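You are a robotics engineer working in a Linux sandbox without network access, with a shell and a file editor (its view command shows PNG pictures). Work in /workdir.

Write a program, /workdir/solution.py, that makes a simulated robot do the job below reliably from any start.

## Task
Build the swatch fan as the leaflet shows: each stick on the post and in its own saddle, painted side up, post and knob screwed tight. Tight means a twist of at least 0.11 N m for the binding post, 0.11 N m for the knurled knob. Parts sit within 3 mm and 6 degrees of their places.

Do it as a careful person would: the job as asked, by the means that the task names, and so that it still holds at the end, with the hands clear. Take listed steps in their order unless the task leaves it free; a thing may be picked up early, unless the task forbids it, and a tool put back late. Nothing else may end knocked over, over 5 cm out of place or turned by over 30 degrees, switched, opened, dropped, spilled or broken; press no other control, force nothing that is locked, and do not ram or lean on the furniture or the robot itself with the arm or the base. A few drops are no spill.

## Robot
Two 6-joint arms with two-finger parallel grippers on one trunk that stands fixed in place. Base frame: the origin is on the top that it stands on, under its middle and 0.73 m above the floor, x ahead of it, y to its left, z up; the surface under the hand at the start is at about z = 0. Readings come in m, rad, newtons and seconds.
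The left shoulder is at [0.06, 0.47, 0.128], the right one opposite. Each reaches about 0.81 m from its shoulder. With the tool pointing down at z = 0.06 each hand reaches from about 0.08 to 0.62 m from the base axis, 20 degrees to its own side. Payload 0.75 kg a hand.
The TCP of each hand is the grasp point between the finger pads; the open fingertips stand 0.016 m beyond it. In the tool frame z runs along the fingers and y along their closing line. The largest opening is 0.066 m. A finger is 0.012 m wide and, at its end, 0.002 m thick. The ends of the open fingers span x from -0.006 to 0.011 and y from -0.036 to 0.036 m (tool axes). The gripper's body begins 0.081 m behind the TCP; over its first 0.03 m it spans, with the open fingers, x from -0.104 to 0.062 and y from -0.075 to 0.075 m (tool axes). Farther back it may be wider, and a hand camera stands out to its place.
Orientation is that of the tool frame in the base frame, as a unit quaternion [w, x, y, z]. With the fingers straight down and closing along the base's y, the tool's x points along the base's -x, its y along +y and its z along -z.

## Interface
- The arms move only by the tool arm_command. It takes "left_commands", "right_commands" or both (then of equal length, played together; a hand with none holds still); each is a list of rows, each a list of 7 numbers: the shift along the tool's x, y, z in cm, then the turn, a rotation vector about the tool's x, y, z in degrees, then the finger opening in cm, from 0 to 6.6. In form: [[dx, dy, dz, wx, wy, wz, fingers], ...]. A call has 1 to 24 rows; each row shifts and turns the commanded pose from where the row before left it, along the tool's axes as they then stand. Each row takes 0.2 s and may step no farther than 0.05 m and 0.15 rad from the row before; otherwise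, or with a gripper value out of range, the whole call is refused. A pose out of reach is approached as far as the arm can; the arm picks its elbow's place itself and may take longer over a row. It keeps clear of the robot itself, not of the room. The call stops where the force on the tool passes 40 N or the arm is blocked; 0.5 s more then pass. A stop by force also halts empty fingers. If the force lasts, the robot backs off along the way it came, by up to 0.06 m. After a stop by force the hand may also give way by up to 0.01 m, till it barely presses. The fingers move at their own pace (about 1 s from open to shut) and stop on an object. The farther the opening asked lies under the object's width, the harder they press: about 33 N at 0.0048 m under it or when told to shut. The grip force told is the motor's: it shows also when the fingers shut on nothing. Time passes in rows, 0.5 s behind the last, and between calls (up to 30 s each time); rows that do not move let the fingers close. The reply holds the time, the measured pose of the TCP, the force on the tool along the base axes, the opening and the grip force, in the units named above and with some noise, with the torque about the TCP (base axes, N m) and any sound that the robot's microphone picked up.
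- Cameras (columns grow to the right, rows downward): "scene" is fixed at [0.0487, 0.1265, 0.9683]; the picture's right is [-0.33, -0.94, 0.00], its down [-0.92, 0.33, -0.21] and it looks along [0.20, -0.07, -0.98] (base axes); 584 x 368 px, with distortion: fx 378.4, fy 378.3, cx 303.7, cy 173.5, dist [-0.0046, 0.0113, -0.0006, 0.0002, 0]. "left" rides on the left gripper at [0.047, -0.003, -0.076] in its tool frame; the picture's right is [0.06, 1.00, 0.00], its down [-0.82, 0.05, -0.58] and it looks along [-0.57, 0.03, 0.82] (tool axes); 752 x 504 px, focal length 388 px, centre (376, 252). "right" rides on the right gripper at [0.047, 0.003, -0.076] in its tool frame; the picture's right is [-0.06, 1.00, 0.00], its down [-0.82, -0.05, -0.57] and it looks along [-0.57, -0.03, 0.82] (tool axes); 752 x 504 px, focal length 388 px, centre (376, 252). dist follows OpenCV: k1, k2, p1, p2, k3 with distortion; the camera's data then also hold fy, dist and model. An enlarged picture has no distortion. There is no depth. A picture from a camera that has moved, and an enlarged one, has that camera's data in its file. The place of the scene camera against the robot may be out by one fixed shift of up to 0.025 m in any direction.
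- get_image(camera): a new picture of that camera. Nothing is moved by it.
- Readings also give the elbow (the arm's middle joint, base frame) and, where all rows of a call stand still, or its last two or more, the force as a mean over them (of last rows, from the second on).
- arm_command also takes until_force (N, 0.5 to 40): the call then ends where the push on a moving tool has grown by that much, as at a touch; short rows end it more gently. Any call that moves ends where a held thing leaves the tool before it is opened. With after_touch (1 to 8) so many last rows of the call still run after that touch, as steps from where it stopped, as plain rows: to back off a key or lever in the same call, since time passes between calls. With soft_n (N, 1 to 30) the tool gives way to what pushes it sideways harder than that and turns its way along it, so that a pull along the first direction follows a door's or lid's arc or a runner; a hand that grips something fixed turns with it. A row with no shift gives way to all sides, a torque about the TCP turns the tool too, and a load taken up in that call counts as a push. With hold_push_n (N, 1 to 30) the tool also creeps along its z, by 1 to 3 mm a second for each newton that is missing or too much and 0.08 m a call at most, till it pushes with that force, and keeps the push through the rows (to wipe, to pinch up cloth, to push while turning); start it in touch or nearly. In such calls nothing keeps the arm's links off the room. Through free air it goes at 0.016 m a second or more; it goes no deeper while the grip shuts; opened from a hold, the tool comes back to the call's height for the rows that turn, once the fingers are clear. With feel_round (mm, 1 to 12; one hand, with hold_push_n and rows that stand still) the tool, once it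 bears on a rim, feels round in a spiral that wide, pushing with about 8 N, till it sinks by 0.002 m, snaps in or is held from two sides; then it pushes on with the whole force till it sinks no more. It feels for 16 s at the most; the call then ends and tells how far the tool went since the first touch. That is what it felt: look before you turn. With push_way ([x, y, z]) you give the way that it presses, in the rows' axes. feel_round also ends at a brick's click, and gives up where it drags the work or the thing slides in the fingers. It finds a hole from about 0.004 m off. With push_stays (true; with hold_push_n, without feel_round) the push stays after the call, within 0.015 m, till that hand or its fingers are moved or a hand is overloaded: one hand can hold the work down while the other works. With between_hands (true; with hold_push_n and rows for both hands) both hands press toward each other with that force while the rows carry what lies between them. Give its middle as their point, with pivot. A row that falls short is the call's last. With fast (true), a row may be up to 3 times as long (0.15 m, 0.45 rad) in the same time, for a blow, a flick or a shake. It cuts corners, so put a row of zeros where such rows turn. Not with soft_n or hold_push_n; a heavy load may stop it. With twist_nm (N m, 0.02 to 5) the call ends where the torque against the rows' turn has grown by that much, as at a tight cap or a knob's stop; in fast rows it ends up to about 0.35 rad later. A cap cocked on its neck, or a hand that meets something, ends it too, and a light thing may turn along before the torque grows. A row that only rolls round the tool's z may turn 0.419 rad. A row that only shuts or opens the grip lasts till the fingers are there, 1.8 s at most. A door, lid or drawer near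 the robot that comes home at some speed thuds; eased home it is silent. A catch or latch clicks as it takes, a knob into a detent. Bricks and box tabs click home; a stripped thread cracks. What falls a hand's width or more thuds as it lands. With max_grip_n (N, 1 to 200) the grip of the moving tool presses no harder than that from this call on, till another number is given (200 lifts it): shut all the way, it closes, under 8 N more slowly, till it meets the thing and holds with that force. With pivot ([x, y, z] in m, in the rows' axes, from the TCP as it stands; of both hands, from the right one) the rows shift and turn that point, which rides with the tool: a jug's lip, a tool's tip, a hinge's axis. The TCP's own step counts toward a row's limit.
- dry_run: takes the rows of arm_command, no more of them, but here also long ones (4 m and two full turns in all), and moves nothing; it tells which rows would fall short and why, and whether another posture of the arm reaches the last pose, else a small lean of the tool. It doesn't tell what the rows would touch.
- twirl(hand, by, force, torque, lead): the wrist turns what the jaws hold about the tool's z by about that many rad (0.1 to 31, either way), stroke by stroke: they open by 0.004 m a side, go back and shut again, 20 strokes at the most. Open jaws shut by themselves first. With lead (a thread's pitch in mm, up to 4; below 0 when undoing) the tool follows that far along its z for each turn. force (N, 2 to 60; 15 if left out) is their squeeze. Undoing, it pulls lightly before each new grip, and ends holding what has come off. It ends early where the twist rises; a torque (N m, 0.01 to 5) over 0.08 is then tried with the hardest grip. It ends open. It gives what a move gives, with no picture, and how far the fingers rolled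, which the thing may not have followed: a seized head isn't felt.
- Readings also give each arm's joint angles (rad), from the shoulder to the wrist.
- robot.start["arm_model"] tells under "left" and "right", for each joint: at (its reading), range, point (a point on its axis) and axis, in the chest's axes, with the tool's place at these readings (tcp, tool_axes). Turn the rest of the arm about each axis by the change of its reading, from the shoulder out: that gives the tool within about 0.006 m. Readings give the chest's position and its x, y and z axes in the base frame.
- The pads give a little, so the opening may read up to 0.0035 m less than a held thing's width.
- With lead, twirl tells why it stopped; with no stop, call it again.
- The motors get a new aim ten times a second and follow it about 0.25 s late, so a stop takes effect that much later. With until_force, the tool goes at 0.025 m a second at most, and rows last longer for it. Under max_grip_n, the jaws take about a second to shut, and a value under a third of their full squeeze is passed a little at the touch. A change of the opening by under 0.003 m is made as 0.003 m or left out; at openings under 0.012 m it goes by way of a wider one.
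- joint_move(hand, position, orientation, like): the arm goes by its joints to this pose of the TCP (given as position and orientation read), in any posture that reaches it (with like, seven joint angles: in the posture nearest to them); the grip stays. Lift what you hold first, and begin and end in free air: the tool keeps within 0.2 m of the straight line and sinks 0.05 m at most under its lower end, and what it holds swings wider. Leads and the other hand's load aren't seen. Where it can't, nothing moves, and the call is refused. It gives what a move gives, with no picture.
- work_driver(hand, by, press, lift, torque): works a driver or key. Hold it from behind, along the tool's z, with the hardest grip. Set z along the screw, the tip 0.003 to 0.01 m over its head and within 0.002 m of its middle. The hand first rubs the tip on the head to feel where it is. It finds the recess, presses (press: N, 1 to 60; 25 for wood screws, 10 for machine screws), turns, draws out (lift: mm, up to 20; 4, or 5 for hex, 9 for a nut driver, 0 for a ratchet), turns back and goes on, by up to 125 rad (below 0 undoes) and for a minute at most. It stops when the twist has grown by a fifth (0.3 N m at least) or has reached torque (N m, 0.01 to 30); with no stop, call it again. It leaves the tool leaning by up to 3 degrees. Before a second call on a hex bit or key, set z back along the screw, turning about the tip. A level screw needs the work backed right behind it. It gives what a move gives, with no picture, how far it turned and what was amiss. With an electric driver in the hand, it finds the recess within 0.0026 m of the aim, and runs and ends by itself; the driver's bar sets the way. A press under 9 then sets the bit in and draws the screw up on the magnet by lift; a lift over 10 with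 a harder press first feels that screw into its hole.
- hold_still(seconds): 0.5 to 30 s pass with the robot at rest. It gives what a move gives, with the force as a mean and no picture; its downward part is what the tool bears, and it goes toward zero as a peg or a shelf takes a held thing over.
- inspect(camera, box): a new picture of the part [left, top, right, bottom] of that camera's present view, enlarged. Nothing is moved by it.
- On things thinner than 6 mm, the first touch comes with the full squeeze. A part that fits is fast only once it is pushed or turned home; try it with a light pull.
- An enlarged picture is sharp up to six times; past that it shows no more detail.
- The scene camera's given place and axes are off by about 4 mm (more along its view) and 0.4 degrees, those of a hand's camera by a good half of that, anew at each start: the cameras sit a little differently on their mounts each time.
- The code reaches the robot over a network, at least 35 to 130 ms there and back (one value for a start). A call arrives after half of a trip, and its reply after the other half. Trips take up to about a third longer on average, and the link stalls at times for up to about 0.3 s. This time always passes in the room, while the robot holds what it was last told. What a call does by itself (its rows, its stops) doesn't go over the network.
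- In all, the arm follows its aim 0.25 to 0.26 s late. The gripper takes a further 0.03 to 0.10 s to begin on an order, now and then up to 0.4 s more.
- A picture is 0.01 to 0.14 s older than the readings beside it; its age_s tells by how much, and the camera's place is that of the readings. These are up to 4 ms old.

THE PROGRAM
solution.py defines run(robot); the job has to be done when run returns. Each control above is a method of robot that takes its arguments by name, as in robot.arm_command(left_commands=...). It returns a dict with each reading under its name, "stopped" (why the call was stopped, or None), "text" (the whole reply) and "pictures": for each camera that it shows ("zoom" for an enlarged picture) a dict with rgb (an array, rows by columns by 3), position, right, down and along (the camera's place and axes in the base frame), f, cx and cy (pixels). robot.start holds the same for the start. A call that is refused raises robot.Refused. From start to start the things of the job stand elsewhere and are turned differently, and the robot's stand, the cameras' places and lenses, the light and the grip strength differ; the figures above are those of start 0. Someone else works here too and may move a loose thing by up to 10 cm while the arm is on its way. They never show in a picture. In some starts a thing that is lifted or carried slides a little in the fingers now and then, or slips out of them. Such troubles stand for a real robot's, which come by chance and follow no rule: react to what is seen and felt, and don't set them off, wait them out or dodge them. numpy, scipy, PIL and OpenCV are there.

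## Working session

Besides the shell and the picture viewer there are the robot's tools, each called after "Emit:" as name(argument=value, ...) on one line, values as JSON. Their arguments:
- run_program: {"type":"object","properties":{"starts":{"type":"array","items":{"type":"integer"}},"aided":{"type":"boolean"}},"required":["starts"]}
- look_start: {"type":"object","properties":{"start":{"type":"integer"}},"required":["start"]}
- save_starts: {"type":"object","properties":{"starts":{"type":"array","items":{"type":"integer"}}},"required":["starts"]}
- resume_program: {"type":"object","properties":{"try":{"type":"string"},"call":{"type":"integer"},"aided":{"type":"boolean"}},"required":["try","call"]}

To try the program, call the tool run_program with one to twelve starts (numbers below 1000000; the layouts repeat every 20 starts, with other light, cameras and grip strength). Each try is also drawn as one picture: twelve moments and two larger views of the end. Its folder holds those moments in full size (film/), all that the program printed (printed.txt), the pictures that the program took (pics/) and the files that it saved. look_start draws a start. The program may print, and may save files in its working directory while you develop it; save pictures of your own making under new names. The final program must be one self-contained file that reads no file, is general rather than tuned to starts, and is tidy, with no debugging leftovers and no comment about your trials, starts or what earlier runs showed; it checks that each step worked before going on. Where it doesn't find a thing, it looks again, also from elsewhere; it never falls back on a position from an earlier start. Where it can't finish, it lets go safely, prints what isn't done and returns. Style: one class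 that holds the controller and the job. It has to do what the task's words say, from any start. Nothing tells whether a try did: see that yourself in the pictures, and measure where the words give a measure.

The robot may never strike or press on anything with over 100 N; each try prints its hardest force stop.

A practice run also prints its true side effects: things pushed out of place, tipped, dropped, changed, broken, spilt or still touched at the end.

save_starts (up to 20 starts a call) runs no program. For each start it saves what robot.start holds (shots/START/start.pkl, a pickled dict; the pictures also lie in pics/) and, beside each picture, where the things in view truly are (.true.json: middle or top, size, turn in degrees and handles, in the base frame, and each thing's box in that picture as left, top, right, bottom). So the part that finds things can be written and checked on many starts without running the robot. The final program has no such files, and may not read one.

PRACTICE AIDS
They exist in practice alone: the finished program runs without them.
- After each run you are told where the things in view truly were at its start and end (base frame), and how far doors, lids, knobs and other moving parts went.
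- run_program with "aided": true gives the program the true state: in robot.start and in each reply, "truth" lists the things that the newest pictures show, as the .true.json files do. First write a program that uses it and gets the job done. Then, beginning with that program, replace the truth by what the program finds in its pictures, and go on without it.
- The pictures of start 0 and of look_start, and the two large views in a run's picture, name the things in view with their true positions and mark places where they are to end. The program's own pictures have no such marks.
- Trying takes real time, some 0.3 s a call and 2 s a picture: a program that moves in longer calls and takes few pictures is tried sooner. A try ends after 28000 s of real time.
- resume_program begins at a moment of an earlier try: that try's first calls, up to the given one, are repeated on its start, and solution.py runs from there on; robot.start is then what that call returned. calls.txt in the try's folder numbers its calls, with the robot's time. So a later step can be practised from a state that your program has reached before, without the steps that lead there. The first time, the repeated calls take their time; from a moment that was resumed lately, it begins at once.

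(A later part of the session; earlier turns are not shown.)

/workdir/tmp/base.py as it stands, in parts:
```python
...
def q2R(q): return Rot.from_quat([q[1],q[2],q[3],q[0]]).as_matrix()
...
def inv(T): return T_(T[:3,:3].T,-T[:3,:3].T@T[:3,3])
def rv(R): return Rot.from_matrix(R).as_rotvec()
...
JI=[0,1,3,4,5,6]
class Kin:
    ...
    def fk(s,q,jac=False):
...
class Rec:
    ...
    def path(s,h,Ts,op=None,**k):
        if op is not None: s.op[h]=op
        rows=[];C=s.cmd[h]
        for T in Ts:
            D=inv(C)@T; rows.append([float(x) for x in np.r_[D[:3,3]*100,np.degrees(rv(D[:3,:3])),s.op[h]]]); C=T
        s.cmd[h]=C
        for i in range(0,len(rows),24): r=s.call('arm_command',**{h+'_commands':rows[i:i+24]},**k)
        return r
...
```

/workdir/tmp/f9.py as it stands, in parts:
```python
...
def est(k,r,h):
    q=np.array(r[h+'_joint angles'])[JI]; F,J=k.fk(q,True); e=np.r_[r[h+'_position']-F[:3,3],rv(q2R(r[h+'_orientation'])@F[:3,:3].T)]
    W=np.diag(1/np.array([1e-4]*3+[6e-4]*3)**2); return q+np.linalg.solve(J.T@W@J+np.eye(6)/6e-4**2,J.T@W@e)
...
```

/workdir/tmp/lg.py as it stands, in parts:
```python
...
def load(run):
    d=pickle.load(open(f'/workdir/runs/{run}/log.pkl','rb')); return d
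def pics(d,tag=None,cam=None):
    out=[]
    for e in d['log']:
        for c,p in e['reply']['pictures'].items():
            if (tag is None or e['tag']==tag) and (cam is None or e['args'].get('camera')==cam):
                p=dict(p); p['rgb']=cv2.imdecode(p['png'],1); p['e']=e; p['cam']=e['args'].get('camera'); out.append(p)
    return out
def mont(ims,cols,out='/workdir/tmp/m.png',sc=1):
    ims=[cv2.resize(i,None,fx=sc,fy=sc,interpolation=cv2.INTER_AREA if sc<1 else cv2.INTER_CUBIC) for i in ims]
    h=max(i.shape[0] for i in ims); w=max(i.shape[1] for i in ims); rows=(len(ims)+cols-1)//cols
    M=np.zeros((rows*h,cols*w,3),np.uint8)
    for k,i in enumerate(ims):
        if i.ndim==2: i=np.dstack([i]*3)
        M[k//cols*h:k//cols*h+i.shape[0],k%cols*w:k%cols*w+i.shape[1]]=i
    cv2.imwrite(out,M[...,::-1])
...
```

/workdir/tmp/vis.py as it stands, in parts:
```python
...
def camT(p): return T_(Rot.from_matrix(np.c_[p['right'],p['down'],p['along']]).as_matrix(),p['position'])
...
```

View /workdir/start0/pics/000_scene.png

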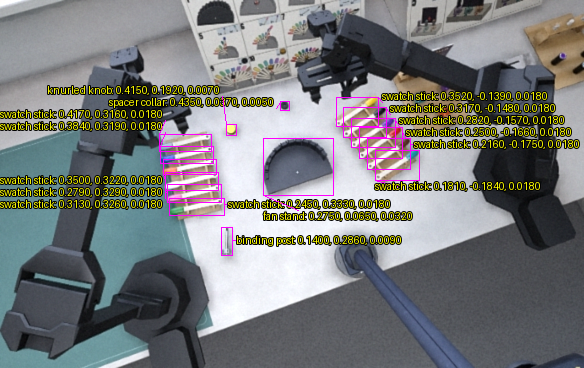

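```bash
cd /workdir; ls runs runs/*/ | head -80; ls shots/0 shots/0/pics; cat shots/0/pics/*scene.true.json | head -c 3000; python -c "
import pickle
K,old=pickle.load(open('tmp/stand2.pkl','rb')); print(K)"; cat solution.py | tail -40
```

```text
runs:
002_start1
003_start0
004_start0
005_start0
006_start0
006_start1
007_start0
008_start0
009_start0
009_start1
009_start8

runs/002_start1/:
pics

runs/003_start0/:
calls.txt
film
film.png
pics
printed.txt
solution.py

runs/004_start0/:
calls.txt
film
film.png
pics
printed.txt
solution.py

runs/005_start0/:
calls.txt
film
film.png
pics
printed.txt
solution.py

runs/006_start0/:
calls.txt
film
film.png
log.pkl
pics
printed.txt
solution.py

runs/006_start1/:
calls.txt
film
film.png
log.pkl
pics
printed.txt
solution.py

runs/007_start0/:
calls.txt
film
film.png
log.pkl
pics
printed.txt
solution.py

runs/008_start0/:
calls.txt
film
film.png
log.pkl
pics
printed.txt
solution.py

runs/009_start0/:
calls.txt
film
film.png
shots/0:
pics
start.pkl

shots/0/pics:
000_left.json
000_left.png
000_left.true.json
000_right.json
000_right.png
000_right.true.json
000_scene.json
000_scene.png
000_scene.true.json
{"time_s": 0.0, "things": [{"name": "swatch stick", "centre": [0.25, -0.166, 0.018], "size": [0.136, 0.017, 0.005], "yaw": -74.0, "tilt": 0, "foot_top_z": [0.015, 0.02], "box": [359, 127, 402, 158]}, {"name": "swatch stick", "centre": [0.35, 0.322, 0.018], "size": [0.136, 0.017, 0.005], "yaw": 83.0, "tilt": 0, "foot_top_z": [0.015, 0.02], "box": [163, 159, 216, 174]}, {"name": "swatch stick", "centre": [0.352, -0.139, 0.018], "size": [0.136, 0.017, 0.005], "yaw": -74.0, "tilt": 0, "foot_top_z": [0.015, 0.02], "box": [336, 97, 378, 126]}, {"name": "swatch stick", "centre": [0.245, 0.333, 0.018], "size": [0.136, 0.017, 0.005], "yaw":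 83.0, "tilt": 0, "foot_top_z": [0.015, 0.02], "box": [169, 198, 224, 215]}, {"name": "swatch stick", "centre": [0.181, -0.184, 0.018], "size": [0.136, 0.017, 0.005], "yaw": -76.0, "tilt": 0, "foot_top_z": [0.015, 0.02], "box": [375, 150, 419, 180]}, {"name": "swatch stick", "centre": [0.384, 0.319, 0.018], "size": [0.136, 0.017, 0.005], "yaw": 84.0, "tilt": 0, "foot_top_z": [0.015, 0.02], "box": [160, 146, 213, 163]}, {"name": "swatch stick", "centre": [0.282, -0.157, 0.018], "size": [0.136, 0.017, 0.005], "yaw": -76.0, "tilt": 0, "foot_top_z": [0.015, 0.02], "box": [351, 118, 395, 147]}, {"name": "swatch stick", "centre": [0.279, 0.329, 0.018], "size": [0.136, 0.017, 0.005], "yaw": 84.0, "tilt": 0, "foot_top_z": [0.015, 0.02], "box": [167, 184, 221, 202]}, {"name": "swatch stick", "centre": [0.216, -0.175, 0.018], "size": [0.136, 0.017, 0.005], "yaw": -75.0, "tilt": 0, "foot_top_z": [0.015, 0.02], "box": [367, 138, 410, 169]}, {"name": "swatch stick", "centre": [0.417, 0.316, 0.018], "size": [0.136, 0.017, 0.005], "yaw": 85.0, "tilt": 0, "foot_top_z": [0.015, 0.02], "box": [159, 134, 211, 151]}, {"name": "swatch stick", "centre": [0.313, 0.326, 0.018], "size": [0.136, 0.017, 0.005], "yaw": 85.0, "tilt": 0, "foot_top_z": [0.015, 0.02], "box": [165, 172, 218, 190]}, {"name": "swatch stick", "centre": [0.317, -0.148, 0.018], "size": [0.136, 0.017, 0.005], "yaw": -75.0, "tilt": 0, "foot_top_z": [0.015, 0.02], "box": [343, 107, 386, 137]}, {"name": "spacer collar", "centre": [0.435, 0.037, 0.005], "size": [0.022, 0.022, 0.009], "yaw": -106.0, "tilt": 0, "foot_top_z": [0.0, 0.009], "box": [280, 101, 289, 110]}, {"name": "binding post", "centre": [0.14, 0.286, 0.009], "size": [0.025, 0.025, 0.068], "yaw": 63.0, "tilt": 100, "foot_top_z": [-0.015, 0.032], "box": [221, 227, 232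, 255]}, {"name": "knurled knob", "centre": [0.415, 0.192, 0.007], "size": [0.026, 0.026, 0.014], "yaw": 21.0, "tilt": 0, "foot_top_z": [0.0, 0.014], "box": [226, 124, 236, 135]}, {"name": "fan stand", "centre": [0.275, 0.065, 0.032], "size": [0.176, 0.116, 0.064], "yaw": -90.0, "tilt": 0, "foot_top_z": [0.0, 0.064], "box": [263, 138, 333, 195]}]}{'h0': 12, 'R': 87.8, 'back': 27.8, 'bw': 87.8, 'a0': 77, 'da': 14, 'r1': 74.6, 'r2': 82.5, 'w': 8.85, 'z0': 24, 'dz': 3.1, 'g': 6.2, 'h1': 3.2, 'g2': 8.5, 'h2': 6.1, 'wc': 8.85, 'sr': 3, 'sh': 20, 'st': 2}
        for T in Ts:
            D=inv(C)@T; rows.append([float(x) for x in np.r_[D[:3,3]*100,np.degrees(rv(D[:3,:3])),s.op[h]]]); C=T
        s.cmd[h]=C
        for i in range(0,len(rows),24): r=s.call('arm_command',**{h+'_commands':rows[i:i+24]},**k)
        return r
    def go(s,h,p,R,op=None,step=0.03,**k):
        C=s.cmd[h]; w=rv(R@C[:3,:3].T); d=np.array(p)-C[:3,3]
        n=int(max(1,np.ceil(np.linalg.norm(d)/step),np.ceil(np.linalg.norm(w)/0.14)))
        return s.path(h,[T_(ex(w*t)@C[:3,:3],C[:3,3]+d*t) for t in np.arange(1,n+1)/n],op,**k)
    def grip(s,h,op,n=1,**k): return s.path(h,[s.cmd[h]]*n,op,**k)
    def pic(s,c): return s.call('get_image',camera=c)['pictures'][c]
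    def zoom(s,c,p,X,hf):
        h,w=p['rgb'].shape[:2]; u,v=proj(p,X); hv=hf*h/w
        u=np.clip(u,hf,w-hf); v=np.clip(v,hv,h-hv)
        return s.call('inspect',camera=c,box=[int(u-hf),int(v-hv),int(u+hf),int(v+hv)])['pictures']['zoom']
def run(robot):
    c=Rec(robot); rng=np.random.default_rng(int(robot.start['left_position'][1]*1e4)%1000)
    try:
        S=[t for t in robot.start['truth'] if t['name']=='fan stand']
        S=S[0]['centre']
        stud=np.array([S[0]-0.03,S[1],0])
        park={'left':[0.25,0.42,0.3],'right':[0.25,-0.42,0.3]}
        for h in park: c.jm(h,park[h],DOWN)
        for h in ('left','right'):
            k=c.kin[h]; sg=1 if h=='left' else -1; n=0; sh=np.array([0.06,0.47*sg,0])
            while n<28:
                p=np.array([rng.uniform(0.13,0.36),sg*rng.uniform(-0.1,0.3),rng.uniform(0.11,0.2)])
                d=stud+[0.03,0,0]-p; yaw=np.degrees(np.arctan2(d[1],d[0]))+rng.uniform(-10,10)
                if np.hypot(*d[:2])>0.26 or np.hypot(*(p-sh)[:2])>0.52 or abs(yaw)>125: continue
                if p[0]<0.2 and abs(yaw)>95: continue
                R=rz(yaw)@ry(rng.uniform(-15,10))@rx(rng.uniform(-8,8))@DOWN
                c.tag='far'; c.jm(h,p,R); c.pic(h); n+=1
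            c.tag='move'; c.jm(h,park[h],DOWN)
        c.tag='push'
        h='left' if S[1]>0 else 'right'
        c.jm(h,stud+[-0.05,0.05,0.1],DOWN); c.grip(h,0.3)
        c.go(h,stud+[-0.05,0.05,0.03],DOWN,step=0.01)
        for x in np.arange(-0.045,0.0,0.005): r=c.go(h,stud+[x,0.05,0.028],DOWN); print(r[h+'_position'],r[h+'_ft_force'],r['stopped'])
        c.go(h,stud+[-0.06,0.05,0.03],DOWN); c.go(h,stud+[-0.06,0.05,0.15],DOWN,op=6.6); c.pic(h)
    finally: c.save()
```

```bash
cd /workdir/tmp; cat > v1.py <<'E'
from lg import *
d=load('009_start0'); P=pics(d,'far')
mont([P[i]['rgb'] for i in (0,3,30,33)],2,sc=0.9)
E
python v1.py && echo ok
```

```text
ok
```

View /workdir/tmp/m.png

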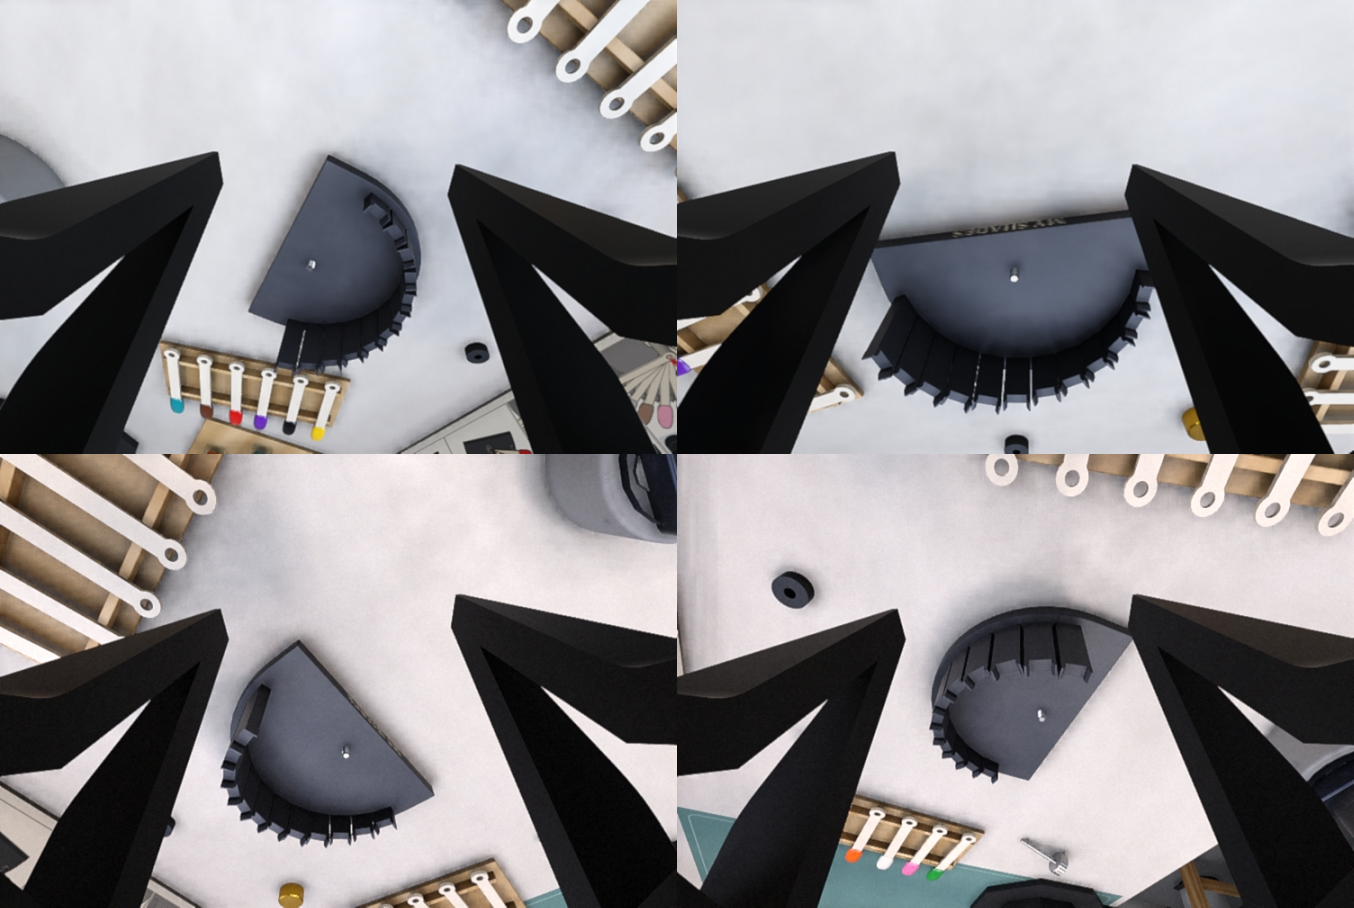

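```bash
mkdir -p /workdir/dev && cd /workdir/dev && python - <<'E'
import pickle,json,numpy as np
d=pickle.load(open('/workdir/shots/0/start.pkl','rb'))
print(d.keys()); print(json.dumps(d['arm_model']['left'],default=lambda a:np.asarray(a).tolist())); print({k:(v if k!='rgb' else v.shape) for k,v in d['pictures']['left'].items()})
F=pickle.load(open('/workdir/tmp/fing.pkl','rb')); print(np.round(F['V']*1e3,2))
import sys; sys.path.insert(0,'/workdir/tmp')
from lg import *; from vis import *
np.set_printoptions(precision=4)
for s in range(0,20,3):
    d=pickle.load(open(f'/workdir/shots/{s}/start.pkl','rb'))
    for h in ('left','right'):
        M=inv(Kin(d['arm_model'][h]).T0)@camT(d['pictures'][h]); print(s,h,M[:3,3]*1e3,np.degrees(rv(M[:3,:3])),F['cams'][s,h][:3,3]*1e3,d[h+'_opening'])
E
```

```text
dict_keys(['stopped', 'text', 'time', 'left_position', 'left_orientation', 'left_ft_force', 'left_ft_torque', 'left_opening', 'left_finger_force', 'left_joint angles', 'left_elbow', 'right_position', 'right_orientation', 'right_ft_force', 'right_ft_torque', 'right_opening', 'right_finger_force', 'right_joint angles', 'right_elbow', 'chest position', 'chest axes', 'pictures', 'arm_model'])
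{"at": [0.54262, -0.06562, 0.0, 1.51669, 0.00017, 1.71077, 0.53966], "range": [[-3.05433, 3.05433], [-1.81514, 1.22173], [0.0, 0.0], [0.03491, 3.10669], [-3.05433, 3.05433], [-1.8326, 2.19911], [-3.05433, 3.05433]], "point": [[0.06, 0.47, -0.048], [0.06, 0.47, 0.0], [0.06, 0.47, 0.0], [0.0941, 0.4495, 0.3033], [0.2641, 0.3469, 0.3272], [0.3491, 0.2957, 0.3391], [0.3473, 0.2968, 0.2344]], "axis": [[0.0, 0.0, -1.0], [0.5163, 0.8564, 0.0], [0.0, 0.0, 0.0], [0.5163, 0.8564, 0.0], [-0.8503, 0.5126, -0.1193], [0.5163, 0.8564, -0.0002], [0.0175, -0.0103, 0.9998]], "slides": [false, false, false, false, false, false, false], "tcp": [0.3457, 0.2977, 0.1394], "tool_axes": [[-0.9999, 0.002, 0.0167], [0.0022, 0.9999, 0.0103], [-0.0167, 0.0103, -0.9998]]}
{'position': array([0.2997, 0.2944, 0.3428]), 'right': array([-0.0577,  0.9983,  0.011 ]), 'down': array([0.8262, 0.0415, 0.562 ]), 'along': array([ 0.5605,  0.0415, -0.8271]), 'f': 387.9, 'cx': 376.0, 'cy': 252.0, 'age_s': 0.028, 'rgb': (504, 752, 3)}
[[ 14.39  12.12 -10.48]
 [  9.36   0.14  15.44]
 [  6.71  -0.03  15.73]
 [ -2.4   -0.19  15.38]
 [ -1.38  -0.05  14.39]
 [-15.55   3.89 -24.93]]
0 left [ 47.2468  -2.625  -74.6518] [-28.08   -26.4677  83.6179] [ 48.8105  -2.5911 -74.689 ] 0.0661
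0 right [ 47.6315   2.4285 -75.3954] [-26.8808 -28.5779  90.2031] [ 46.9458   2.693  -77.146 ] 0.0661
3 left [ 47.3718  -2.349  -74.829 ] [-27.9825 -26.4154  83.6425] [ 45.7075  -2.6842 -73.9292] 0.066
3 right [ 47.4031   2.4703 -75.4465] [-26.7684 -28.4784  90.2269] [ 46.8827   3.3294 -71.275 ] 0.066
6 left [ 46.7261  -3.3106 -74.7521] [-28.0915 -26.4736  83.7312] [ 46.5246  -4.2731 -71.8215] 0.0661
6 right [ 46.4386   3.0192 -75.2691] [-26.8947 -28.5595  90.325 ] [ 47.0552   3.8349 -77.526 ] 0.0661
9 left [ 47.3214  -2.4117 -75.0308] [-28.1379 -26.4176  83.6887] [ 45.0016  -3.161  -73.1904] 0.0659
9 right [ 47.3279   2.5496 -75.5623] [-26.9331 -28.4856  90.2768] [ 48.0024   3.4081 -77.4331] 0.0659
12 left [ 46.9486  -2.1595 -74.6924] [-27.9775 -26.3965  83.6559] [ 48.5967  -3.0309 -79.7163] 0.0659
12 right [ 47.5582   3.0908 -75.51  ] [-26.7728 -28.4858  90.2387] [ 47.6036   2.0746 -76.3468] 0.0659
15 left [ 46.8841  -3.0206 -74.8861] [-28.1332 -26.4163  83.5811] [ 47.5734  -1.9223 -75.0379] 0.066
15 right [ 46.3064   2.706  -75.3325] [-26.9139 -28.4941  90.1653] [ 46.1746   2.3566 -76.5262] 0.066
18 left [ 46.7137  -2.8798 -74.9981] [-28.0827 -26.4157  83.5727] [ 44.7894  -2.1272 -69.813 ] 0.066
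18 right [ 46.7138   3.2769 -75.2975] [-26.8465 -28.4871  90.1463] [ 45.2327   5.1275 -71.9483] 0.066
```

```bash
cd /workdir/tmp; cat > v2.py <<'E'
from lg import *; from vis import *
from f9 import est
np.set_printoptions(precision=3)
for s in (0,1,8):
    d=load(f'009_start{s}')
    for h in('left','right'):
        k=Kin(d['model'][h]); A=[];B=[]
        for p in pics(d,'far',h):
            L=p['e']['last']; M=inv(k.fk(est(k,L,h)))@camT(p); A.append(np.r_[M[:3,3]*1e3,np.degrees(rv(M[:3,:3]))])
            q=np.array(L[h+'_joint angles'])[JI]; F=k.fk(q); B.append(np.r_[(F[:3,3]-L[h+'_position'])*1e3,np.degrees(rv(F[:3,:3]@q2R(L[h+'_orientation']).T))])
        print(s,h,np.mean(A,0),np.std(A,0),'|',np.mean(B,0),np.std(B,0))
print(d['log'][5]['reply']['text'])
E
python v2.py
```

```text
0 left [ 47.34   -2.75  -74.615 -28.081 -26.455  83.619] [0.311 0.387 0.282 0.065 0.048 0.091] | [-0.024  0.006 -0.064  0.002 -0.     0.004] [0.229 0.285 0.237 0.072 0.067 0.061]
0 right [ 47.329   3.282 -75.413 -26.863 -28.538  90.198] [0.279 0.228 0.232 0.069 0.069 0.07 ] | [ 0.035  0.099  0.015  0.025  0.011 -0.016] [0.307 0.25  0.333 0.064 0.059 0.069]
1 left [ 47.35   -2.737 -74.847 -28.106 -26.478  83.548] [0.262 0.192 0.177 0.043 0.059 0.061] | [-0.038 -0.071  0.02  -0.015 -0.028 -0.017] [0.349 0.219 0.305 0.078 0.057 0.09 ]
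1 right [ 47.123   3.171 -75.51  -26.844 -28.496  90.148] [0.386 0.327 0.194 0.045 0.075 0.063] | [ 0.051  0.024  0.065 -0.014  0.016  0.005] [0.293 0.197 0.348 0.075 0.056 0.042]
8 left [ 46.896  -3.133 -74.709 -28.077 -26.465  83.634] [0.35  0.257 0.19  0.043 0.056 0.06 ] | [ 0.039  0.028 -0.073 -0.006 -0.007 -0.006] [0.221 0.271 0.289 0.074 0.065 0.067]
8 right [ 47.292   2.29  -75.507 -26.854 -28.501  90.191] [0.389 0.192 0.216 0.067 0.063 0.123] | [-0.161 -0.029 -0.11  -0.015  0.005 -0.012] [0.249 0.284 0.309 0.068 0.044 0.058]
taken
```

```bash
cd /workdir/tmp; cat > v2.py <<'E'
from lg import *; from vis import *
from f9 import est
np.set_printoptions(precision=3)
for s in (0,1,8):
    d=load(f'009_start{s}')
    for h in('left','right'):
        k=Kin(d['model'][h]); A=[];Y=[];Q=[]
        for p in pics(d,'far',h):
            L=p['e']['last']; q=est(k,L,h); F=k.fk(q); A.append(np.c_[F[:3,:3],np.eye(3)]); Y.append(p['position']-np.array(L[h+'_position']))
        A=np.vstack(A);Y=np.concatenate(Y); x=np.linalg.lstsq(A,Y,rcond=None)[0]; print(s,h,x*1e3,((Y-A@x).reshape(-1,3)*1e3).std(0))
for s in (0,):
    d=load(f'006_start{s}')
    for e in d['log'][:60]:
        r=e['reply']
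        if 'left_position' in r: print(e['name'],r['time'],r['left_position'],r['right_position'])
        else:
            for c,p in r['pictures'].items(): print('   ',c,e['args'].get('camera'),p['position'],r.get('time'))
E
python v2.py | head -70
```

```text
0 left [ 47.101  -2.819 -75.365  -0.257   0.346  -0.761] [0.263 0.232 0.273]
0 right [ 47.082   2.679 -75.556  -0.634  -0.178  -0.132] [0.226 0.241 0.218]
1 left [ 47.064  -2.773 -75.431  -0.008   0.31   -0.609] [0.162 0.234 0.198]
1 right [ 46.999   2.814 -75.653  -0.509   0.214  -0.119] [0.186 0.215 0.194]
8 left [ 47.141  -2.711 -75.005  -0.303  -0.483  -0.314] [0.191 0.244 0.176]
8 right [ 47.177   2.838 -75.287   0.525  -0.367   0.202] [0.179 0.223 0.224]
joint_move 1.3 [0.2524, 0.4177, 0.2974] [0.3473, -0.0526, 0.2116]
joint_move 3.3 [0.252, 0.4187, 0.2971] [0.2517, -0.4182, 0.2975]
joint_move 5.2 [0.1611, 0.1613, 0.1184] [0.2514, -0.4183, 0.2972]
arm_command 6.0 [0.1611, 0.1612, 0.118] [0.2513, -0.4184, 0.2971]
    left left [0.114 0.158 0.193] None
arm_command 7.3 [0.1604, 0.1613, 0.1178] [0.2512, -0.4184, 0.297]
    left left [0.113 0.158 0.193] None
arm_command 8.5 [0.161, 0.1616, 0.1175] [0.2512, -0.4185, 0.297]
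    left left [0.114 0.158 0.192] None
arm_command 9.6 [0.1606, 0.1612, 0.1169] [0.2509, -0.4184, 0.2969]
    left left [0.113 0.158 0.192] None
arm_command 10.7 [0.1606, 0.161, 0.1168] [0.2508, -0.4185, 0.2968]
    left left [0.113 0.158 0.192] None
arm_command 12.4 [0.1602, 0.1613, 0.1161] [0.2507, -0.4185, 0.2968]
arm_command 14.0 [0.2398, 0.0683, 0.133] [0.2506, -0.4186, 0.2967]
arm_command 14.8 [0.2718, 0.0681, 0.1327] [0.2506, -0.4186, 0.2967]
    left left [0.226 0.064 0.208] None
arm_command 15.9 [0.2723, 0.0669, 0.0982] [0.2506, -0.4187, 0.2967]
    left left [0.226 0.063 0.173] None
arm_command 17.1 [0.2716, 0.0685, 0.1201] [0.2505, -0.4187, 0.2966]
arm_command 18.6 [0.2671, 0.0834, 0.1261] [0.2505, -0.4188, 0.2966]
    left left [0.234 0.05  0.2  ] None
arm_command 19.8 [0.2668, 0.084, 0.0974] [0.2504, -0.4188, 0.2966]
    left left [0.233 0.051 0.172] None
arm_command 20.9 [0.2652, 0.0877, 0.1231] [0.2504, -0.4188, 0.2966]
arm_command 22.5 [0.2534, 0.0959, 0.128] [0.2503, -0.4192, 0.2967]
    left left [0.246 0.048 0.201] None
arm_command 23.6 [0.2536, 0.0951, 0.0983] [0.2503, -0.4192, 0.2967]
    left left [0.246 0.049 0.172] None
arm_command 24.7 [0.252, 0.0978, 0.122] [0.2503, -0.4192, 0.2967]
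arm_command 26.3 [0.2633, 0.0864, 0.1323] [0.2502, -0.4193, 0.2967]
    left left [0.23  0.053 0.207] None
arm_command 27.4 [0.2657, 0.0834, 0.0983] [0.2502, -0.4193, 0.2967]
    left left [0.231 0.051 0.172] None
arm_command 28.6 [0.2637, 0.0877, 0.1213] [0.2502, -0.4193, 0.2967]
arm_command 30.2 [0.2739, 0.0691, 0.1306] [0.2501, -0.4194, 0.2967]
    left left [0.227 0.065 0.205] None
arm_command 31.3 [0.2752, 0.0669, 0.097] [0.2501, -0.4194, 0.2967]
    left left [0.228 0.063 0.172] None
arm_command 32.4 [0.2736, 0.07, 0.1196] [0.2501, -0.4194, 0.2967]
arm_command 34.0 [0.2684, 0.0504, 0.1317] [0.25, -0.4194, 0.2967]
    left left [0.231 0.077 0.207] None
arm_command 35.2 [0.2685, 0.049, 0.0957] [0.25, -0.4194, 0.2967]
    left left [0.231 0.076 0.171] None
arm_command 36.3 [0.2674, 0.0515, 0.1175] [0.25, -0.4195, 0.2967]
arm_command 37.9 [0.2519, 0.0401, 0.1247] [0.25, -0.4195, 0.2967]
    left left [0.238 0.083 0.201] None
arm_command 39.0 [0.2528, 0.0374, 0.0956] [0.25, -0.4195, 0.2967]
    left left [0.239 0.082 0.17 ] None
arm_command 40.1 [0.2516, 0.0386, 0.1197] [0.25, -0.4195, 0.2967]
arm_command 41.7 [0.2664, 0.046, 0.1235] [0.2499, -0.4195, 0.2967]
    left left [0.23  0.072 0.2  ] None
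arm_command 42.8 [0.2656, 0.0475, 0.094] [0.2499, -0.4196, 0.2968]
    left left [0.228 0.075 0.169] None
arm_command 44.0 [0.2648, 0.0491, 0.1189] [0.2499, -0.4196, 0.2968]
arm_command 45.5 [0.2721, 0.0636, 0.1241] [0.2499, -0.4196, 0.2968]
    left left [0.226 0.06  0.199] None
arm_command 46.6 [0.2731, 0.0647, 0.0959] [0.2499, -0.4196, 0.2968]
    left left [0.226 0.062 0.17 ] None
arm_command 47.8 [0.2715, 0.068, 0.1194] [0.2499, -0.4196, 0.2968]
```

```bash
cd /workdir/dev; cat > p1_geom.py <<'E'
from types import SimpleNamespace

import cv2
import numpy as np
from scipy.optimize import least_squares, linear_sum_assignment
from scipy.spatial import ConvexHull
from scipy.spatial.transform import Rotation

MM = 1e-3
DEG = np.pi / 180


# ------------------------------------------------------------------ poses (4 x 4 matrices)

def pose(place=(0, 0, 0), turn=(0, 0, 0)):
    """The pose with this place and this rotation vector."""
    T = np.eye(4)
    T[:3, :3] = cv2.Rodrigues(np.array(turn, float))[0]
    T[:3, 3] = place
    return T


def at(x=0.0, y=0.0, z=0.0, yaw=0.0):
    return pose((x, y, z), (0, 0, yaw))


def pitched(angle):
    return pose(turn=(0, angle, 0))


def from_axes(place, axes):
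    T = pose(place)
    T[:3, :3] = Rotation.from_matrix(np.array(axes, float).T).as_matrix()
    return T


def inverse(T):
    out = np.eye(4)
    out[:3, :3] = T[:3, :3].T
    out[:3, 3] = -T[:3, 3] @ T[:3, :3]
    return out


def apply(T, points):
    return np.asarray(points) @ T[:3, :3].T + T[:3, 3]


def nudged(T, step):
    """T shifted and turned along its own axes."""
    return T @ pose(step[:3], step[3:])


def local_step(A, B):
    """The shift and turn along A's axes that lead from A to B."""
    D = inverse(A) @ B
    return np.r_[D[:3, 3], cv2.Rodrigues(D[:3, :3].copy())[0].ravel()]


def base_step(A, B):
    """The shift and turn along the base's axes that lead from A to B."""
    return (local_step(A, B).reshape(2, 3) @ A[:3, :3].T).ravel()


def yaw_of(T):
    return np.arctan2(T[1, 0], T[0, 0])


def wrapped(angle):
    return (angle + np.pi) % (2 * np.pi) - np.pi


def norm(v):
    return np.linalg.norm(v, axis=-1)


def cross(a, b):
    return a[..., [1, 2, 0]] * b[..., [2, 0, 1]] - a[..., [2, 0, 1]] * b[..., [1, 2, 0]]


FINGERS_DOWN = pitched(np.pi)


def hand_pose(place, yaw, lean=0.0):
    """Fingers down, the camera looking towards yaw; with lean the fingers point that way too."""
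    return at(*place, yaw) @ pitched(-lean) @ FINGERS_DOWN


# ------------------------------------------------------------------ shapes (lists of convex solids)

def solid(corners):
    """The convex hull of these corners (mm), with its faces and the two faces at each edge."""
    corners = np.array(corners, float) * MM
    hull = ConvexHull(corners)
    planes = hull.equations
    edges = np.array([[*np.delete(triangle, k), face, other]
                      for face, (triangle, others) in enumerate(zip(hull.simplices, hull.neighbors))
                      for k, other in enumerate(others)
                      if other > face and planes[face, :3] @ planes[other, :3] < 0.9999])
    sides = planes[edges[:, 2:]]
    distinct = np.unique(np.round(planes, 5) + 0.0, axis=0, return_index=True)[1]
    return SimpleNamespace(ends=corners[edges[:, :2]], sides=sides, planes=planes[distinct],
                           sharp=(sides[:, 0, :3] * sides[:, 1, :3]).sum(1) < 0.9, frame=np.eye(4))


def placed(shape, T):
    return [SimpleNamespace(**{**vars(part), "frame": T @ part.frame}) for part in shape]


def prism(outline, low, high):
    return solid([(x, y, z) for z in (low, high) for x, y in outline])


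def circle(radius, count=24):
    angles = np.arange(count) * 2 * np.pi / count
    return radius * np.c_[np.cos(angles), np.sin(angles)]


def turned(*profile):
    """A round solid from its (radius, height) pairs."""
    return solid([(x, y, z) for radius, z in profile for x, y in circle(radius)])
E
cat > p2_vis.py <<'E'


# ------------------------------------------------------------------ fitting shapes to pictures

def make_view(picture, camera, blocked):
    """A picture with its camera's pose; blocked are outlines (base frame) that hide part of it."""
    rgb = picture["rgb"]
    view = SimpleNamespace(rgb=rgb, camera=camera, focal=picture["f"],
                           centre=np.array([picture["cx"], picture["cy"]]) - 0.5,
                           smooth=cv2.GaussianBlur(rgb.astype(np.float32) + 25, (0, 0), 0.7))
    mask = np.zeros(rgb.shape[:2], np.uint8)
    for outline in blocked:
        cv2.fillPoly(mask, [np.round(project(view, outline)).astype(np.int32)], 1)
    view.free = cv2.dilate(mask, np.ones((9, 9), np.uint8)) == 0
    view.free[:3] = view.free[-3:] = view.free[:, :3] = view.free[:, -3:] = False
    return view


def project(view, points):
    local = (np.asarray(points) - view.camera[:3, 3]) @ view.camera[:3, :3]
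    return local[..., :2] / np.maximum(local[..., 2:], 0.005) * view.focal + view.centre


def in_sight(view, pixels):
    height, width = view.free.shape
    return view.free[np.clip(pixels[..., 1], 0, height - 1).astype(int),
                     np.clip(pixels[..., 0], 0, width - 1).astype(int)]


def lookup(image, pixels):
    return cv2.remap(image, pixels.astype(np.float32), None, cv2.INTER_LINEAR,
                     borderMode=cv2.BORDER_REPLICATE)


def hidden(points, eye, shape):
    """Which points have a solid of the shape between them and the eye."""
    out = np.zeros(len(points), bool)
    for part in shape:
        planes = part.planes @ inverse(part.frame)
        near = points @ planes[:, :3].T + planes[:, 3] + 0.02 * MM
        far = planes[:, :3] @ eye + planes[:, 3] + 0.02 * MM
        maybe = np.flatnonzero(~((near > 0) & (far > 0)).any(1) & ~out)
        near = near[maybe]
        crossing = near / (near - far + 1e-12)
        enter = np.where(near > 0, crossing, 0).max(1)
        leave = np.where(far > 0, crossing, 1).min(1)
        out[maybe] = (leave - enter) * norm(points[maybe] - eye) > 0.1 * MM
    return out


def along_lines(ends, spacing):
    """Points spread along these line pieces, and the lines' directions there."""
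    span = ends[:, 1] - ends[:, 0]
    length = norm(span)
    marks = np.arange(spacing / 2, length.sum(), spacing)
    piece = np.searchsorted(np.cumsum(length), marks)
    share = np.clip(1 - (np.cumsum(length)[piece] - marks) / length[piece], 0.15, 0.85)
    return ends[piece, 0] + span[piece] * share[:, None], span[piece] / length[piece, None]


def visible_edges(shape, eye, spacing, screens=()):
    """Points on the shape's outline and creases that can be seen from the eye."""
    ends = []
    for part in shape:
        facing = part.sides @ np.r_[apply(inverse(part.frame), eye), 1] > 0
        ends.append(apply(part.frame, part.ends[(facing[:, 0] != facing[:, 1]) | (part.sharp & facing.any(1))]))
    points, ways = along_lines(np.concatenate(ends), spacing)
    seen = ~hidden(points, eye, [*shape, *screens])
    return points[seen], ways[seen]


def edges_in_picture(view, T, edges):
    """The edge points that fall in the free part of the picture, their pixels and directions."""
    points, ways = edges
    pixels = project(view, apply(T, points))
    along = project(view, apply(T, points + MM * ways)) - pixels
    distance = norm(apply(T, points) - view.camera[:3, 3])
    keep = in_sight(view, pixels) & (norm(along) > 0.25 * MM * view.focal / distance)
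    return points[keep], pixels[keep], along[keep] / norm(along[keep])[:, None]


def contrast_steps(view, pixels, along, reach):
    """Where the picture changes across each edge point, within reach, and how clearly (0 to 1)."""
    across = along @ [[0, 1], [-1, 0]]
    offsets = np.arange(-reach - 1.5, reach + 2, 0.5)
    lines = pixels[:, None] + offsets[:, None] * across[:, None]
    profile = sum(lookup(view.smooth, lines + side * along[:, None]) for side in (-1.5, 0, 1.5))
    slope = norm(profile[:, 2:] - profile[:, :-2])
    before, here, after = slope[:, :-2], slope[:, 1:-1], slope[:, 2:]
    peak = (here > before) & (here >= after)
    fine = np.where(peak, 0.25 * (before - after) / np.minimum(before - 2 * here + after, -1e-9), 0)
    clearness = np.clip((here / norm(profile[:, 2:-2]) - 0.015) / 0.08, 0, 1)
    return across, offsets[2:-2] + fine, clearness * peak


def fit_edges(view, T, edges, expected, spread, widths):
    """Move T till the edges lie on the picture's, for each width of the search in turn.

    spread says how far the pose may be from the expected one along and about its own axes."""
    stiffness = np.diag(1 / np.square(spread))
    result = SimpleNamespace(T=T, score=0.0, count=0, doubt=np.array(spread, float))
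    for width in widths:
        points, pixels, along = edges_in_picture(view, result.T, edges)
        if len(points) < 8:
            return SimpleNamespace(T=T, score=0.0, count=0, doubt=np.array(spread, float))
        across, offsets, clearness = contrast_steps(view, pixels, along, int(2.5 * width + 2))
        slopes = np.stack([((project(view, apply(nudged(result.T, 1e-5 * axis), points)) - pixels) * across).sum(1)
                           for axis in np.eye(6)], 1) / 1e-5
        off, step = local_step(expected, result.T), np.zeros(6)
        for _ in range(6):
            share = clearness * np.exp(-0.5 * ((offsets - (slopes @ step)[:, None]) / width) ** 2)
            total = share.sum(1)
            trust = total / (total + 0.3)
            weighted = slopes.T * (0.2 * trust / width ** 2)
            system = weighted @ slopes + stiffness
            step = np.linalg.solve(system, weighted @ ((share * offsets).sum(1) / (total + 1e-9)) - stiffness @ off)
        result = SimpleNamespace(T=nudged(result.T, step), score=trust.mean(), count=len(points),
                                 doubt=np.sqrt(np.diag(np.linalg.inv(system))))
    return result


def edge_field(image, blur, full=0.04):
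    """Each pixel's edge direction, as the cosine and sine of twice its angle, times its clearness."""
    image = cv2.GaussianBlur(np.log(image), (0, 0), blur)
    dx, dy = (cv2.Sobel(image, cv2.CV_32F, *order) * (blur / 8) for order in ((1, 0), (0, 1)))
    cosine, sine = (dy * dy - dx * dx).mean(2), (-2 * dx * dy).mean(2)
    size = np.sqrt(np.hypot(cosine, sine)) + 1e-6
    return np.dstack([cosine, sine]) * (np.clip(size / full, 0, 1) / size ** 2)[..., None]


def doubled(along):
    return np.c_[along[:, 0] ** 2 - along[:, 1] ** 2, 2 * along[:, 0] * along[:, 1]]


def slide_into_place(view, T, edges, reach, level):
    """T shifted by up to reach pixels to where its edges match best; level keeps its height."""
    points, pixels, along = edges_in_picture(view, T, edges)
    if len(points) < 8:
        return T
    stride = max(1, int(np.ceil(reach / 20)))
    field = edge_field(view.smooth, 0.6 * stride + 0.4) * view.free[..., None]
    pad = 20 * stride + 1
    field = np.pad(field, ((pad, pad), (pad, pad), (0, 0)))
    half = int(reach // stride) * stride
    match = sum(np.maximum(field[v - half:v + half + 1:stride, u - half:u + half + 1:stride] @ way, 0)
                for (u, v), way in zip(np.round(pixels).astype(int) + pad, doubled(along)))
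    row, column = np.unravel_index(match.argmax(), match.shape)
    middle = apply(T, points.mean(0))
    ray = view.camera[:3, :3] @ np.r_[(project(view, middle) + np.array([column, row]) * stride - half
                                       - view.centre) / view.focal, 1]
    sight = middle - view.camera[:3, 3]
    if level:
        return pose(ray * sight[2] / ray[2] - sight) @ T
    eye = pose(view.camera[:3, 3])
    return eye @ pose(turn=cross(sight / norm(sight), ray / norm(ray))) @ inverse(eye) @ T


def fit_shape(view, shape, expected, spread, off_by=3 * MM, screens=(), level=True):
    """Find the shape's pose in the picture, up to off_by from where it is expected."""
    per_pixel = norm(expected[:3, 3] - view.camera[:3, 3]) / view.focal

    def edges_at(T, spacing):
        back = inverse(T)
        return visible_edges(shape, apply(back, view.camera[:3, 3]), spacing * per_pixel, placed(screens, back))

    T, edges = expected, edges_at(expected, 6)
    reach = off_by / per_pixel
    if reach > 7:
        T = slide_into_place(view, T, edges, reach, level)
    widths = [w for w in (9, 6, 4, 2.5) if w <= max(2.5, reach / (2 if level else 4))]
    T = fit_edges(view, T, edges, expected, spread, widths[-2:] if level else widths).T
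    return fit_edges(view, T, edges_at(T, 4), expected, spread, (1.5, 1.0, 0.7))


def top_view(view, height, scale, slant=50 * DEG):
    """The picture spread out on the level plane at this height, and that image's first corner."""
    eye = view.camera[:3, 3]
    steps = np.arange(-1, 1, scale / ((eye[2] - height) * np.tan(slant))) * (eye[2] - height) * np.tan(slant)
    x, y = np.meshgrid(eye[0] + steps, eye[1] + steps)
    pixels = project(view, np.dstack([x, y, np.full_like(x, height)]))
    blur = 0.4 * scale * view.focal / (eye[2] - height)
    image = lookup(cv2.GaussianBlur(view.smooth, (0, 0), blur), pixels)
    valid = in_sight(view, pixels) & (np.hypot(x - eye[0], y - eye[1]) < steps[-1])
    return image, valid, np.array([x[0, 0], y[0, 0]])


def scan(view, shape, height, scale, yaws, count):
    """The best matches (score, x, y, yaw) of the shape's plan anywhere in the picture."""
    image, valid, corner = top_view(view, height, scale)
    field = edge_field(image, 0.8) * cv2.erode(valid.astype(np.uint8), np.ones((3, 3)))[..., None]
    channels = [np.ascontiguousarray(field[..., k]) for k in (0, 1)]
    points, ways = visible_edges(shape, np.array([0, 0, 50.0]), scale / 2)
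    flat = abs(ways[:, 2]) < 0.7
    points, ways = points[flat], ways[flat] / norm(ways[flat, :2])[:, None]
    half = int(norm(points[:, :2]).max() / scale) + 2
    scores = []
    for yaw in yaws:
        cells = np.round(apply(at(yaw=yaw), points)[:, :2] / scale).astype(int) + half
        kernel = np.zeros((2 * half + 1, 2 * half + 1, 2), np.float32)
        np.add.at(kernel, (cells[:, 1], cells[:, 0]), doubled(apply(at(yaw=yaw), ways)) / len(cells))
        scores.append(sum(cv2.filter2D(channel, -1, kernel[..., k].copy(), borderType=cv2.BORDER_CONSTANT)
                          for k, channel in enumerate(channels)))
    best, which = np.max(scores, 0), np.argmax(scores, 0)
    apart = 2 * int(10 * MM / scale) + 1
    rows, columns = np.nonzero((best == cv2.dilate(best, np.ones((apart, apart)))) & (best > 0.1))
    return sorted(((best[r, c], *(corner + scale * np.array([c, r])), yaws[which[r, c]])
                   for r, c in zip(rows, columns)), reverse=True)[:count]
E
cat > p1b_shapes.py <<'E'


PLATE_TOP, STUD_TOP = 12 * MM, 20 * MM
SADDLES = [at(z=(24 + 3.1 * k) * MM, yaw=(77 - 14 * k) * DEG) for k in range(12)]


def stand_shape():
    """A half-round plate with the stud at the origin and twelve forked saddles round its rim."""
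    rim = [(x, y) for x, y in circle(87.8, 72) if x > -1]
    shape = [prism(rim + [(-27.8, 87.8), (-27.8, -87.8)], 0, 12), turned((3, 12), (3, 18.5), (2, 20))]
    for saddle in SADDLES:
        parts = [prism([(r, t) for r in (74.6, 82.5) for t in (-8.85, 8.85)], 12 - saddle[2, 3] / MM, 0)]
        cheek = (6.2, 0), (6.2, 3.2), (8.5, 6.1), (8.85, 6.1), (8.85, 0)
        parts += [solid([(r, side * t, z) for r in (74.6, 82.5) for t, z in cheek]) for side in (-1, 1)]
        shape += placed(parts, saddle)
    return shape


STAND = stand_shape()

# A finger's visible edges and its whole outline, in the tool frame, with the jaws shut.
FINGER_EDGES = MM * np.array([[(14.39, 12.12, -10.48), (9.36, 0.14, 15.44)],
                              [(5.8, -0.05, 15.7), (-1.5, -0.17, 15.41)],
                              [(-1.38, -0.05, 14.39), (-15.55, 3.89, -24.93)]])
FINGER_OUTLINE = MM * np.array([(18, 60, -30), (17.4, 18, -23.6), (8.5, 0.3, 15.7), (-2.4, -0.2, 15.4),
                                (-20.9, 5.5, -41.2), (-20, 60, -40)])


def both_fingers(points, opening):
    return [(points + [0, opening / 2, 0]) * [1, side, 1] for side in (-1, 1)]
E
cat > t1.py <<'E'
import sys,time,pickle; sys.path.insert(0,'/workdir/tmp')
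exec(''.join(open(f).read() for f in('p1_geom.py','p1b_shapes.py','p2_vis.py')))
from lg import load,pics,mont
np.set_printoptions(precision=3,suppress=True,linewidth=200)
F=pickle.load(open('../tmp/fing.pkl','rb'))
for s in(0,8):
  d=load(f'009_start{s}')
  for p in pics(d,'far')[::5]:
    h=p['cam']; C=from_axes(p['position'],[p['right'],p['down'],p['along']]); tool=C@inverse(F['M'][h]); C=tool@F['cams'][s,h]
    v=make_view(p,C,[apply(tool,o) for o in both_fingers(FINGER_OUTLINE,0.066)])
    t=time.time(); c=scan(v,STAND[:1],0.012,0.004,np.arange(-180,180,6)*DEG,3); t1=time.time()
    R=[fit_shape(v,STAND,at(x,y,0,a),[.02]*3+[.1]*3,0.02,level=False) for _,x,y,a in c[:2]]
    print(s,h,np.array(c)[:2].ravel(),[round(r.score,2) for r in R],R[0].T[:3,3],np.degrees(local_step(np.eye(4),R[0].T)[3:]),round(t1-t,2),round(time.time()-t1,2))
E
python t1.py
```

```text
0 left [ 0.695  0.245  0.07   0.105  0.471  0.293  0.102 -2.723] [np.float64(0.63), np.float64(0.13)] [0.249 0.058 0.003] [-0.975 -1.654  1.182] 0.17 0.19
0 left [ 0.629  0.254  0.073  0.105  0.406  0.298  0.093 -2.827] [np.float64(0.63), np.float64(0.12)] [0.25  0.057 0.001] [-0.997 -1.952  0.847] 0.17 0.18
0 left [ 0.743  0.246  0.054  0.     0.424  0.298  0.062 -2.932] [np.float64(0.61), np.float64(0.11)] [ 0.245  0.053 -0.003] [-2.037 -1.295  0.775] 0.18 0.17
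0 left [ 0.763  0.241  0.074  0.     0.468  0.305  0.07  -2.827] [np.float64(0.62), np.float64(0.16)] [0.253 0.058 0.001] [-0.811 -1.928  1.303] 0.19 0.15
0 left [ 0.639  0.245  0.06   0.     0.535  0.229  0.06  -0.105] [np.float64(0.67), np.float64(0.6)] [ 0.245  0.054 -0.001] [-1.787 -0.762  0.736] 0.18 0.18
0 left [ 0.663  0.246  0.065  0.     0.437  0.29   0.097 -2.409] [np.float64(0.64), np.float64(0.17)] [0.25  0.055 0.003] [-1.582 -1.815  0.836] 0.18 0.2
0 right [0.724 0.244 0.036 0.    0.474 0.3   0.004 2.094] [np.float64(0.48), np.float64(0.18)] [ 0.268  0.052 -0.011] [ 1.788 -6.785  2.389] 0.17 0.21
0 right [0.679 0.26  0.031 0.    0.458 0.304 0.003 2.723] [np.float64(0.55), np.float64(0.18)] [ 0.262  0.047 -0.016] [-0.555 -5.98   0.487] 0.17 0.2
0 right [ 0.453  0.248  0.014  0.     0.377  0.308 -0.15  -2.827] [np.float64(0.51), np.float64(0.17)] [ 0.258  0.044 -0.027] [ 1.204 -5.452  0.91 ] 0.18 0.15
0 right [ 0.609  0.261  0.026 -0.105  0.418  0.253 -0.01   0.   ] [np.float64(0.32), np.float64(0.22)] [ 0.249  0.043 -0.01 ] [-2.504 -1.741 -8.613] 0.14 0.19
0 right [ 0.757  0.258  0.037  0.     0.44   0.306  0.041 -3.142] [np.float64(0.3), np.float64(0.11)] [ 0.255  0.049 -0.012] [9.824 4.15  0.062] 0.15 0.19
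0 right [0.94  0.268 0.042 0.    0.517 0.316 0.03  2.932] [np.float64(0.52), np.float64(0.12)] [ 0.265  0.047 -0.009] [-1.816 -5.115 -0.432] 0.19 0.19
8 left [ 0.642  0.246  0.014  0.105  0.417  0.302  0.018 -2.618] [np.float64(0.59), np.float64(0.1)] [0.243 0.003 0.007] [-2.908  1.313  3.36 ] 0.16 0.14
8 left [ 0.536  0.229  0.019  0.314  0.442  0.173  0.023 -2.932] [np.float64(0.44), np.float64(0.21)] [ 0.241  0.008 -0.007] [-3.259  0.448 17.016] 0.13 0.18
8 left [ 0.65   0.242  0.015  0.105  0.345  0.21  -0.005 -0.628] [np.float64(0.58), np.float64(0.2)] [0.24  0.005 0.005] [-2.693  1.82   3.188] 0.14 0.18
8 left [0.599 0.247 0.012 0.105 0.574 0.239 0.184 0.105] [np.float64(0.6), np.float64(0.17)] [0.244 0.001 0.01 ] [-3.153  1.118  2.619] 0.21 0.13
8 left [ 0.567  0.28   0.18  -0.209  0.477  0.316  0.172 -0.314] [np.float64(0.16), np.float64(0.17)] [0.282 0.177 0.001] [ -4.33    4.323 -12.313] 0.15 0.2
8 left [ 0.58   0.219  0.015 -0.105  0.498  0.219 -0.005 -0.209] [np.float64(0.42), np.float64(0.28)] [0.229 0.011 0.015] [ 1.445  5.269 -6.004] 0.14 0.22
8 right [ 0.398  0.197 -0.146 -0.314  0.395  0.165 -0.142  0.   ] [np.float64(0.15), np.float64(0.17)] [ 0.194 -0.161 -0.01 ] [ -4.662  -1.362 -14.743] 0.15 0.19
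8 right [ 0.443  0.227 -0.155 -0.314  0.393  0.207 -0.163 -0.419] [np.float64(0.15), np.float64(0.16)] [ 0.221 -0.155 -0.011] [ -0.399  -0.742 -17.491] 0.14 0.18
8 right [ 0.354  0.223 -0.159  2.827  0.347  0.251 -0.163  2.932] [np.float64(0.16), np.float64(0.12)] [ 0.214 -0.144 -0.003] [ 15.556 -11.893 164.154] 0.12 0.16
8 right [ 0.441  0.243  0.003 -0.314  0.428  0.203  0.003  0.314] [np.float64(0.44), np.float64(0.42)] [ 0.243  0.018 -0.   ] [  5.558   6.055 -18.074] 0.12 0.15
8 right [ 0.742  0.219  0.013 -0.105  0.57   0.211 -0.023 -0.209] [np.float64(0.66), np.float64(0.21)] [ 0.221  0.017 -0.002] [ 3.144  6.85  -4.438] 0.16 0.15
8 right [ 0.458  0.246  0.015 -0.209  0.402  0.234 -0.021 -0.209] [np.float64(0.66), np.float64(0.17)] [0.248 0.026 0.018] [ 4.676  5.917 -7.394] 0.13 0.15
```

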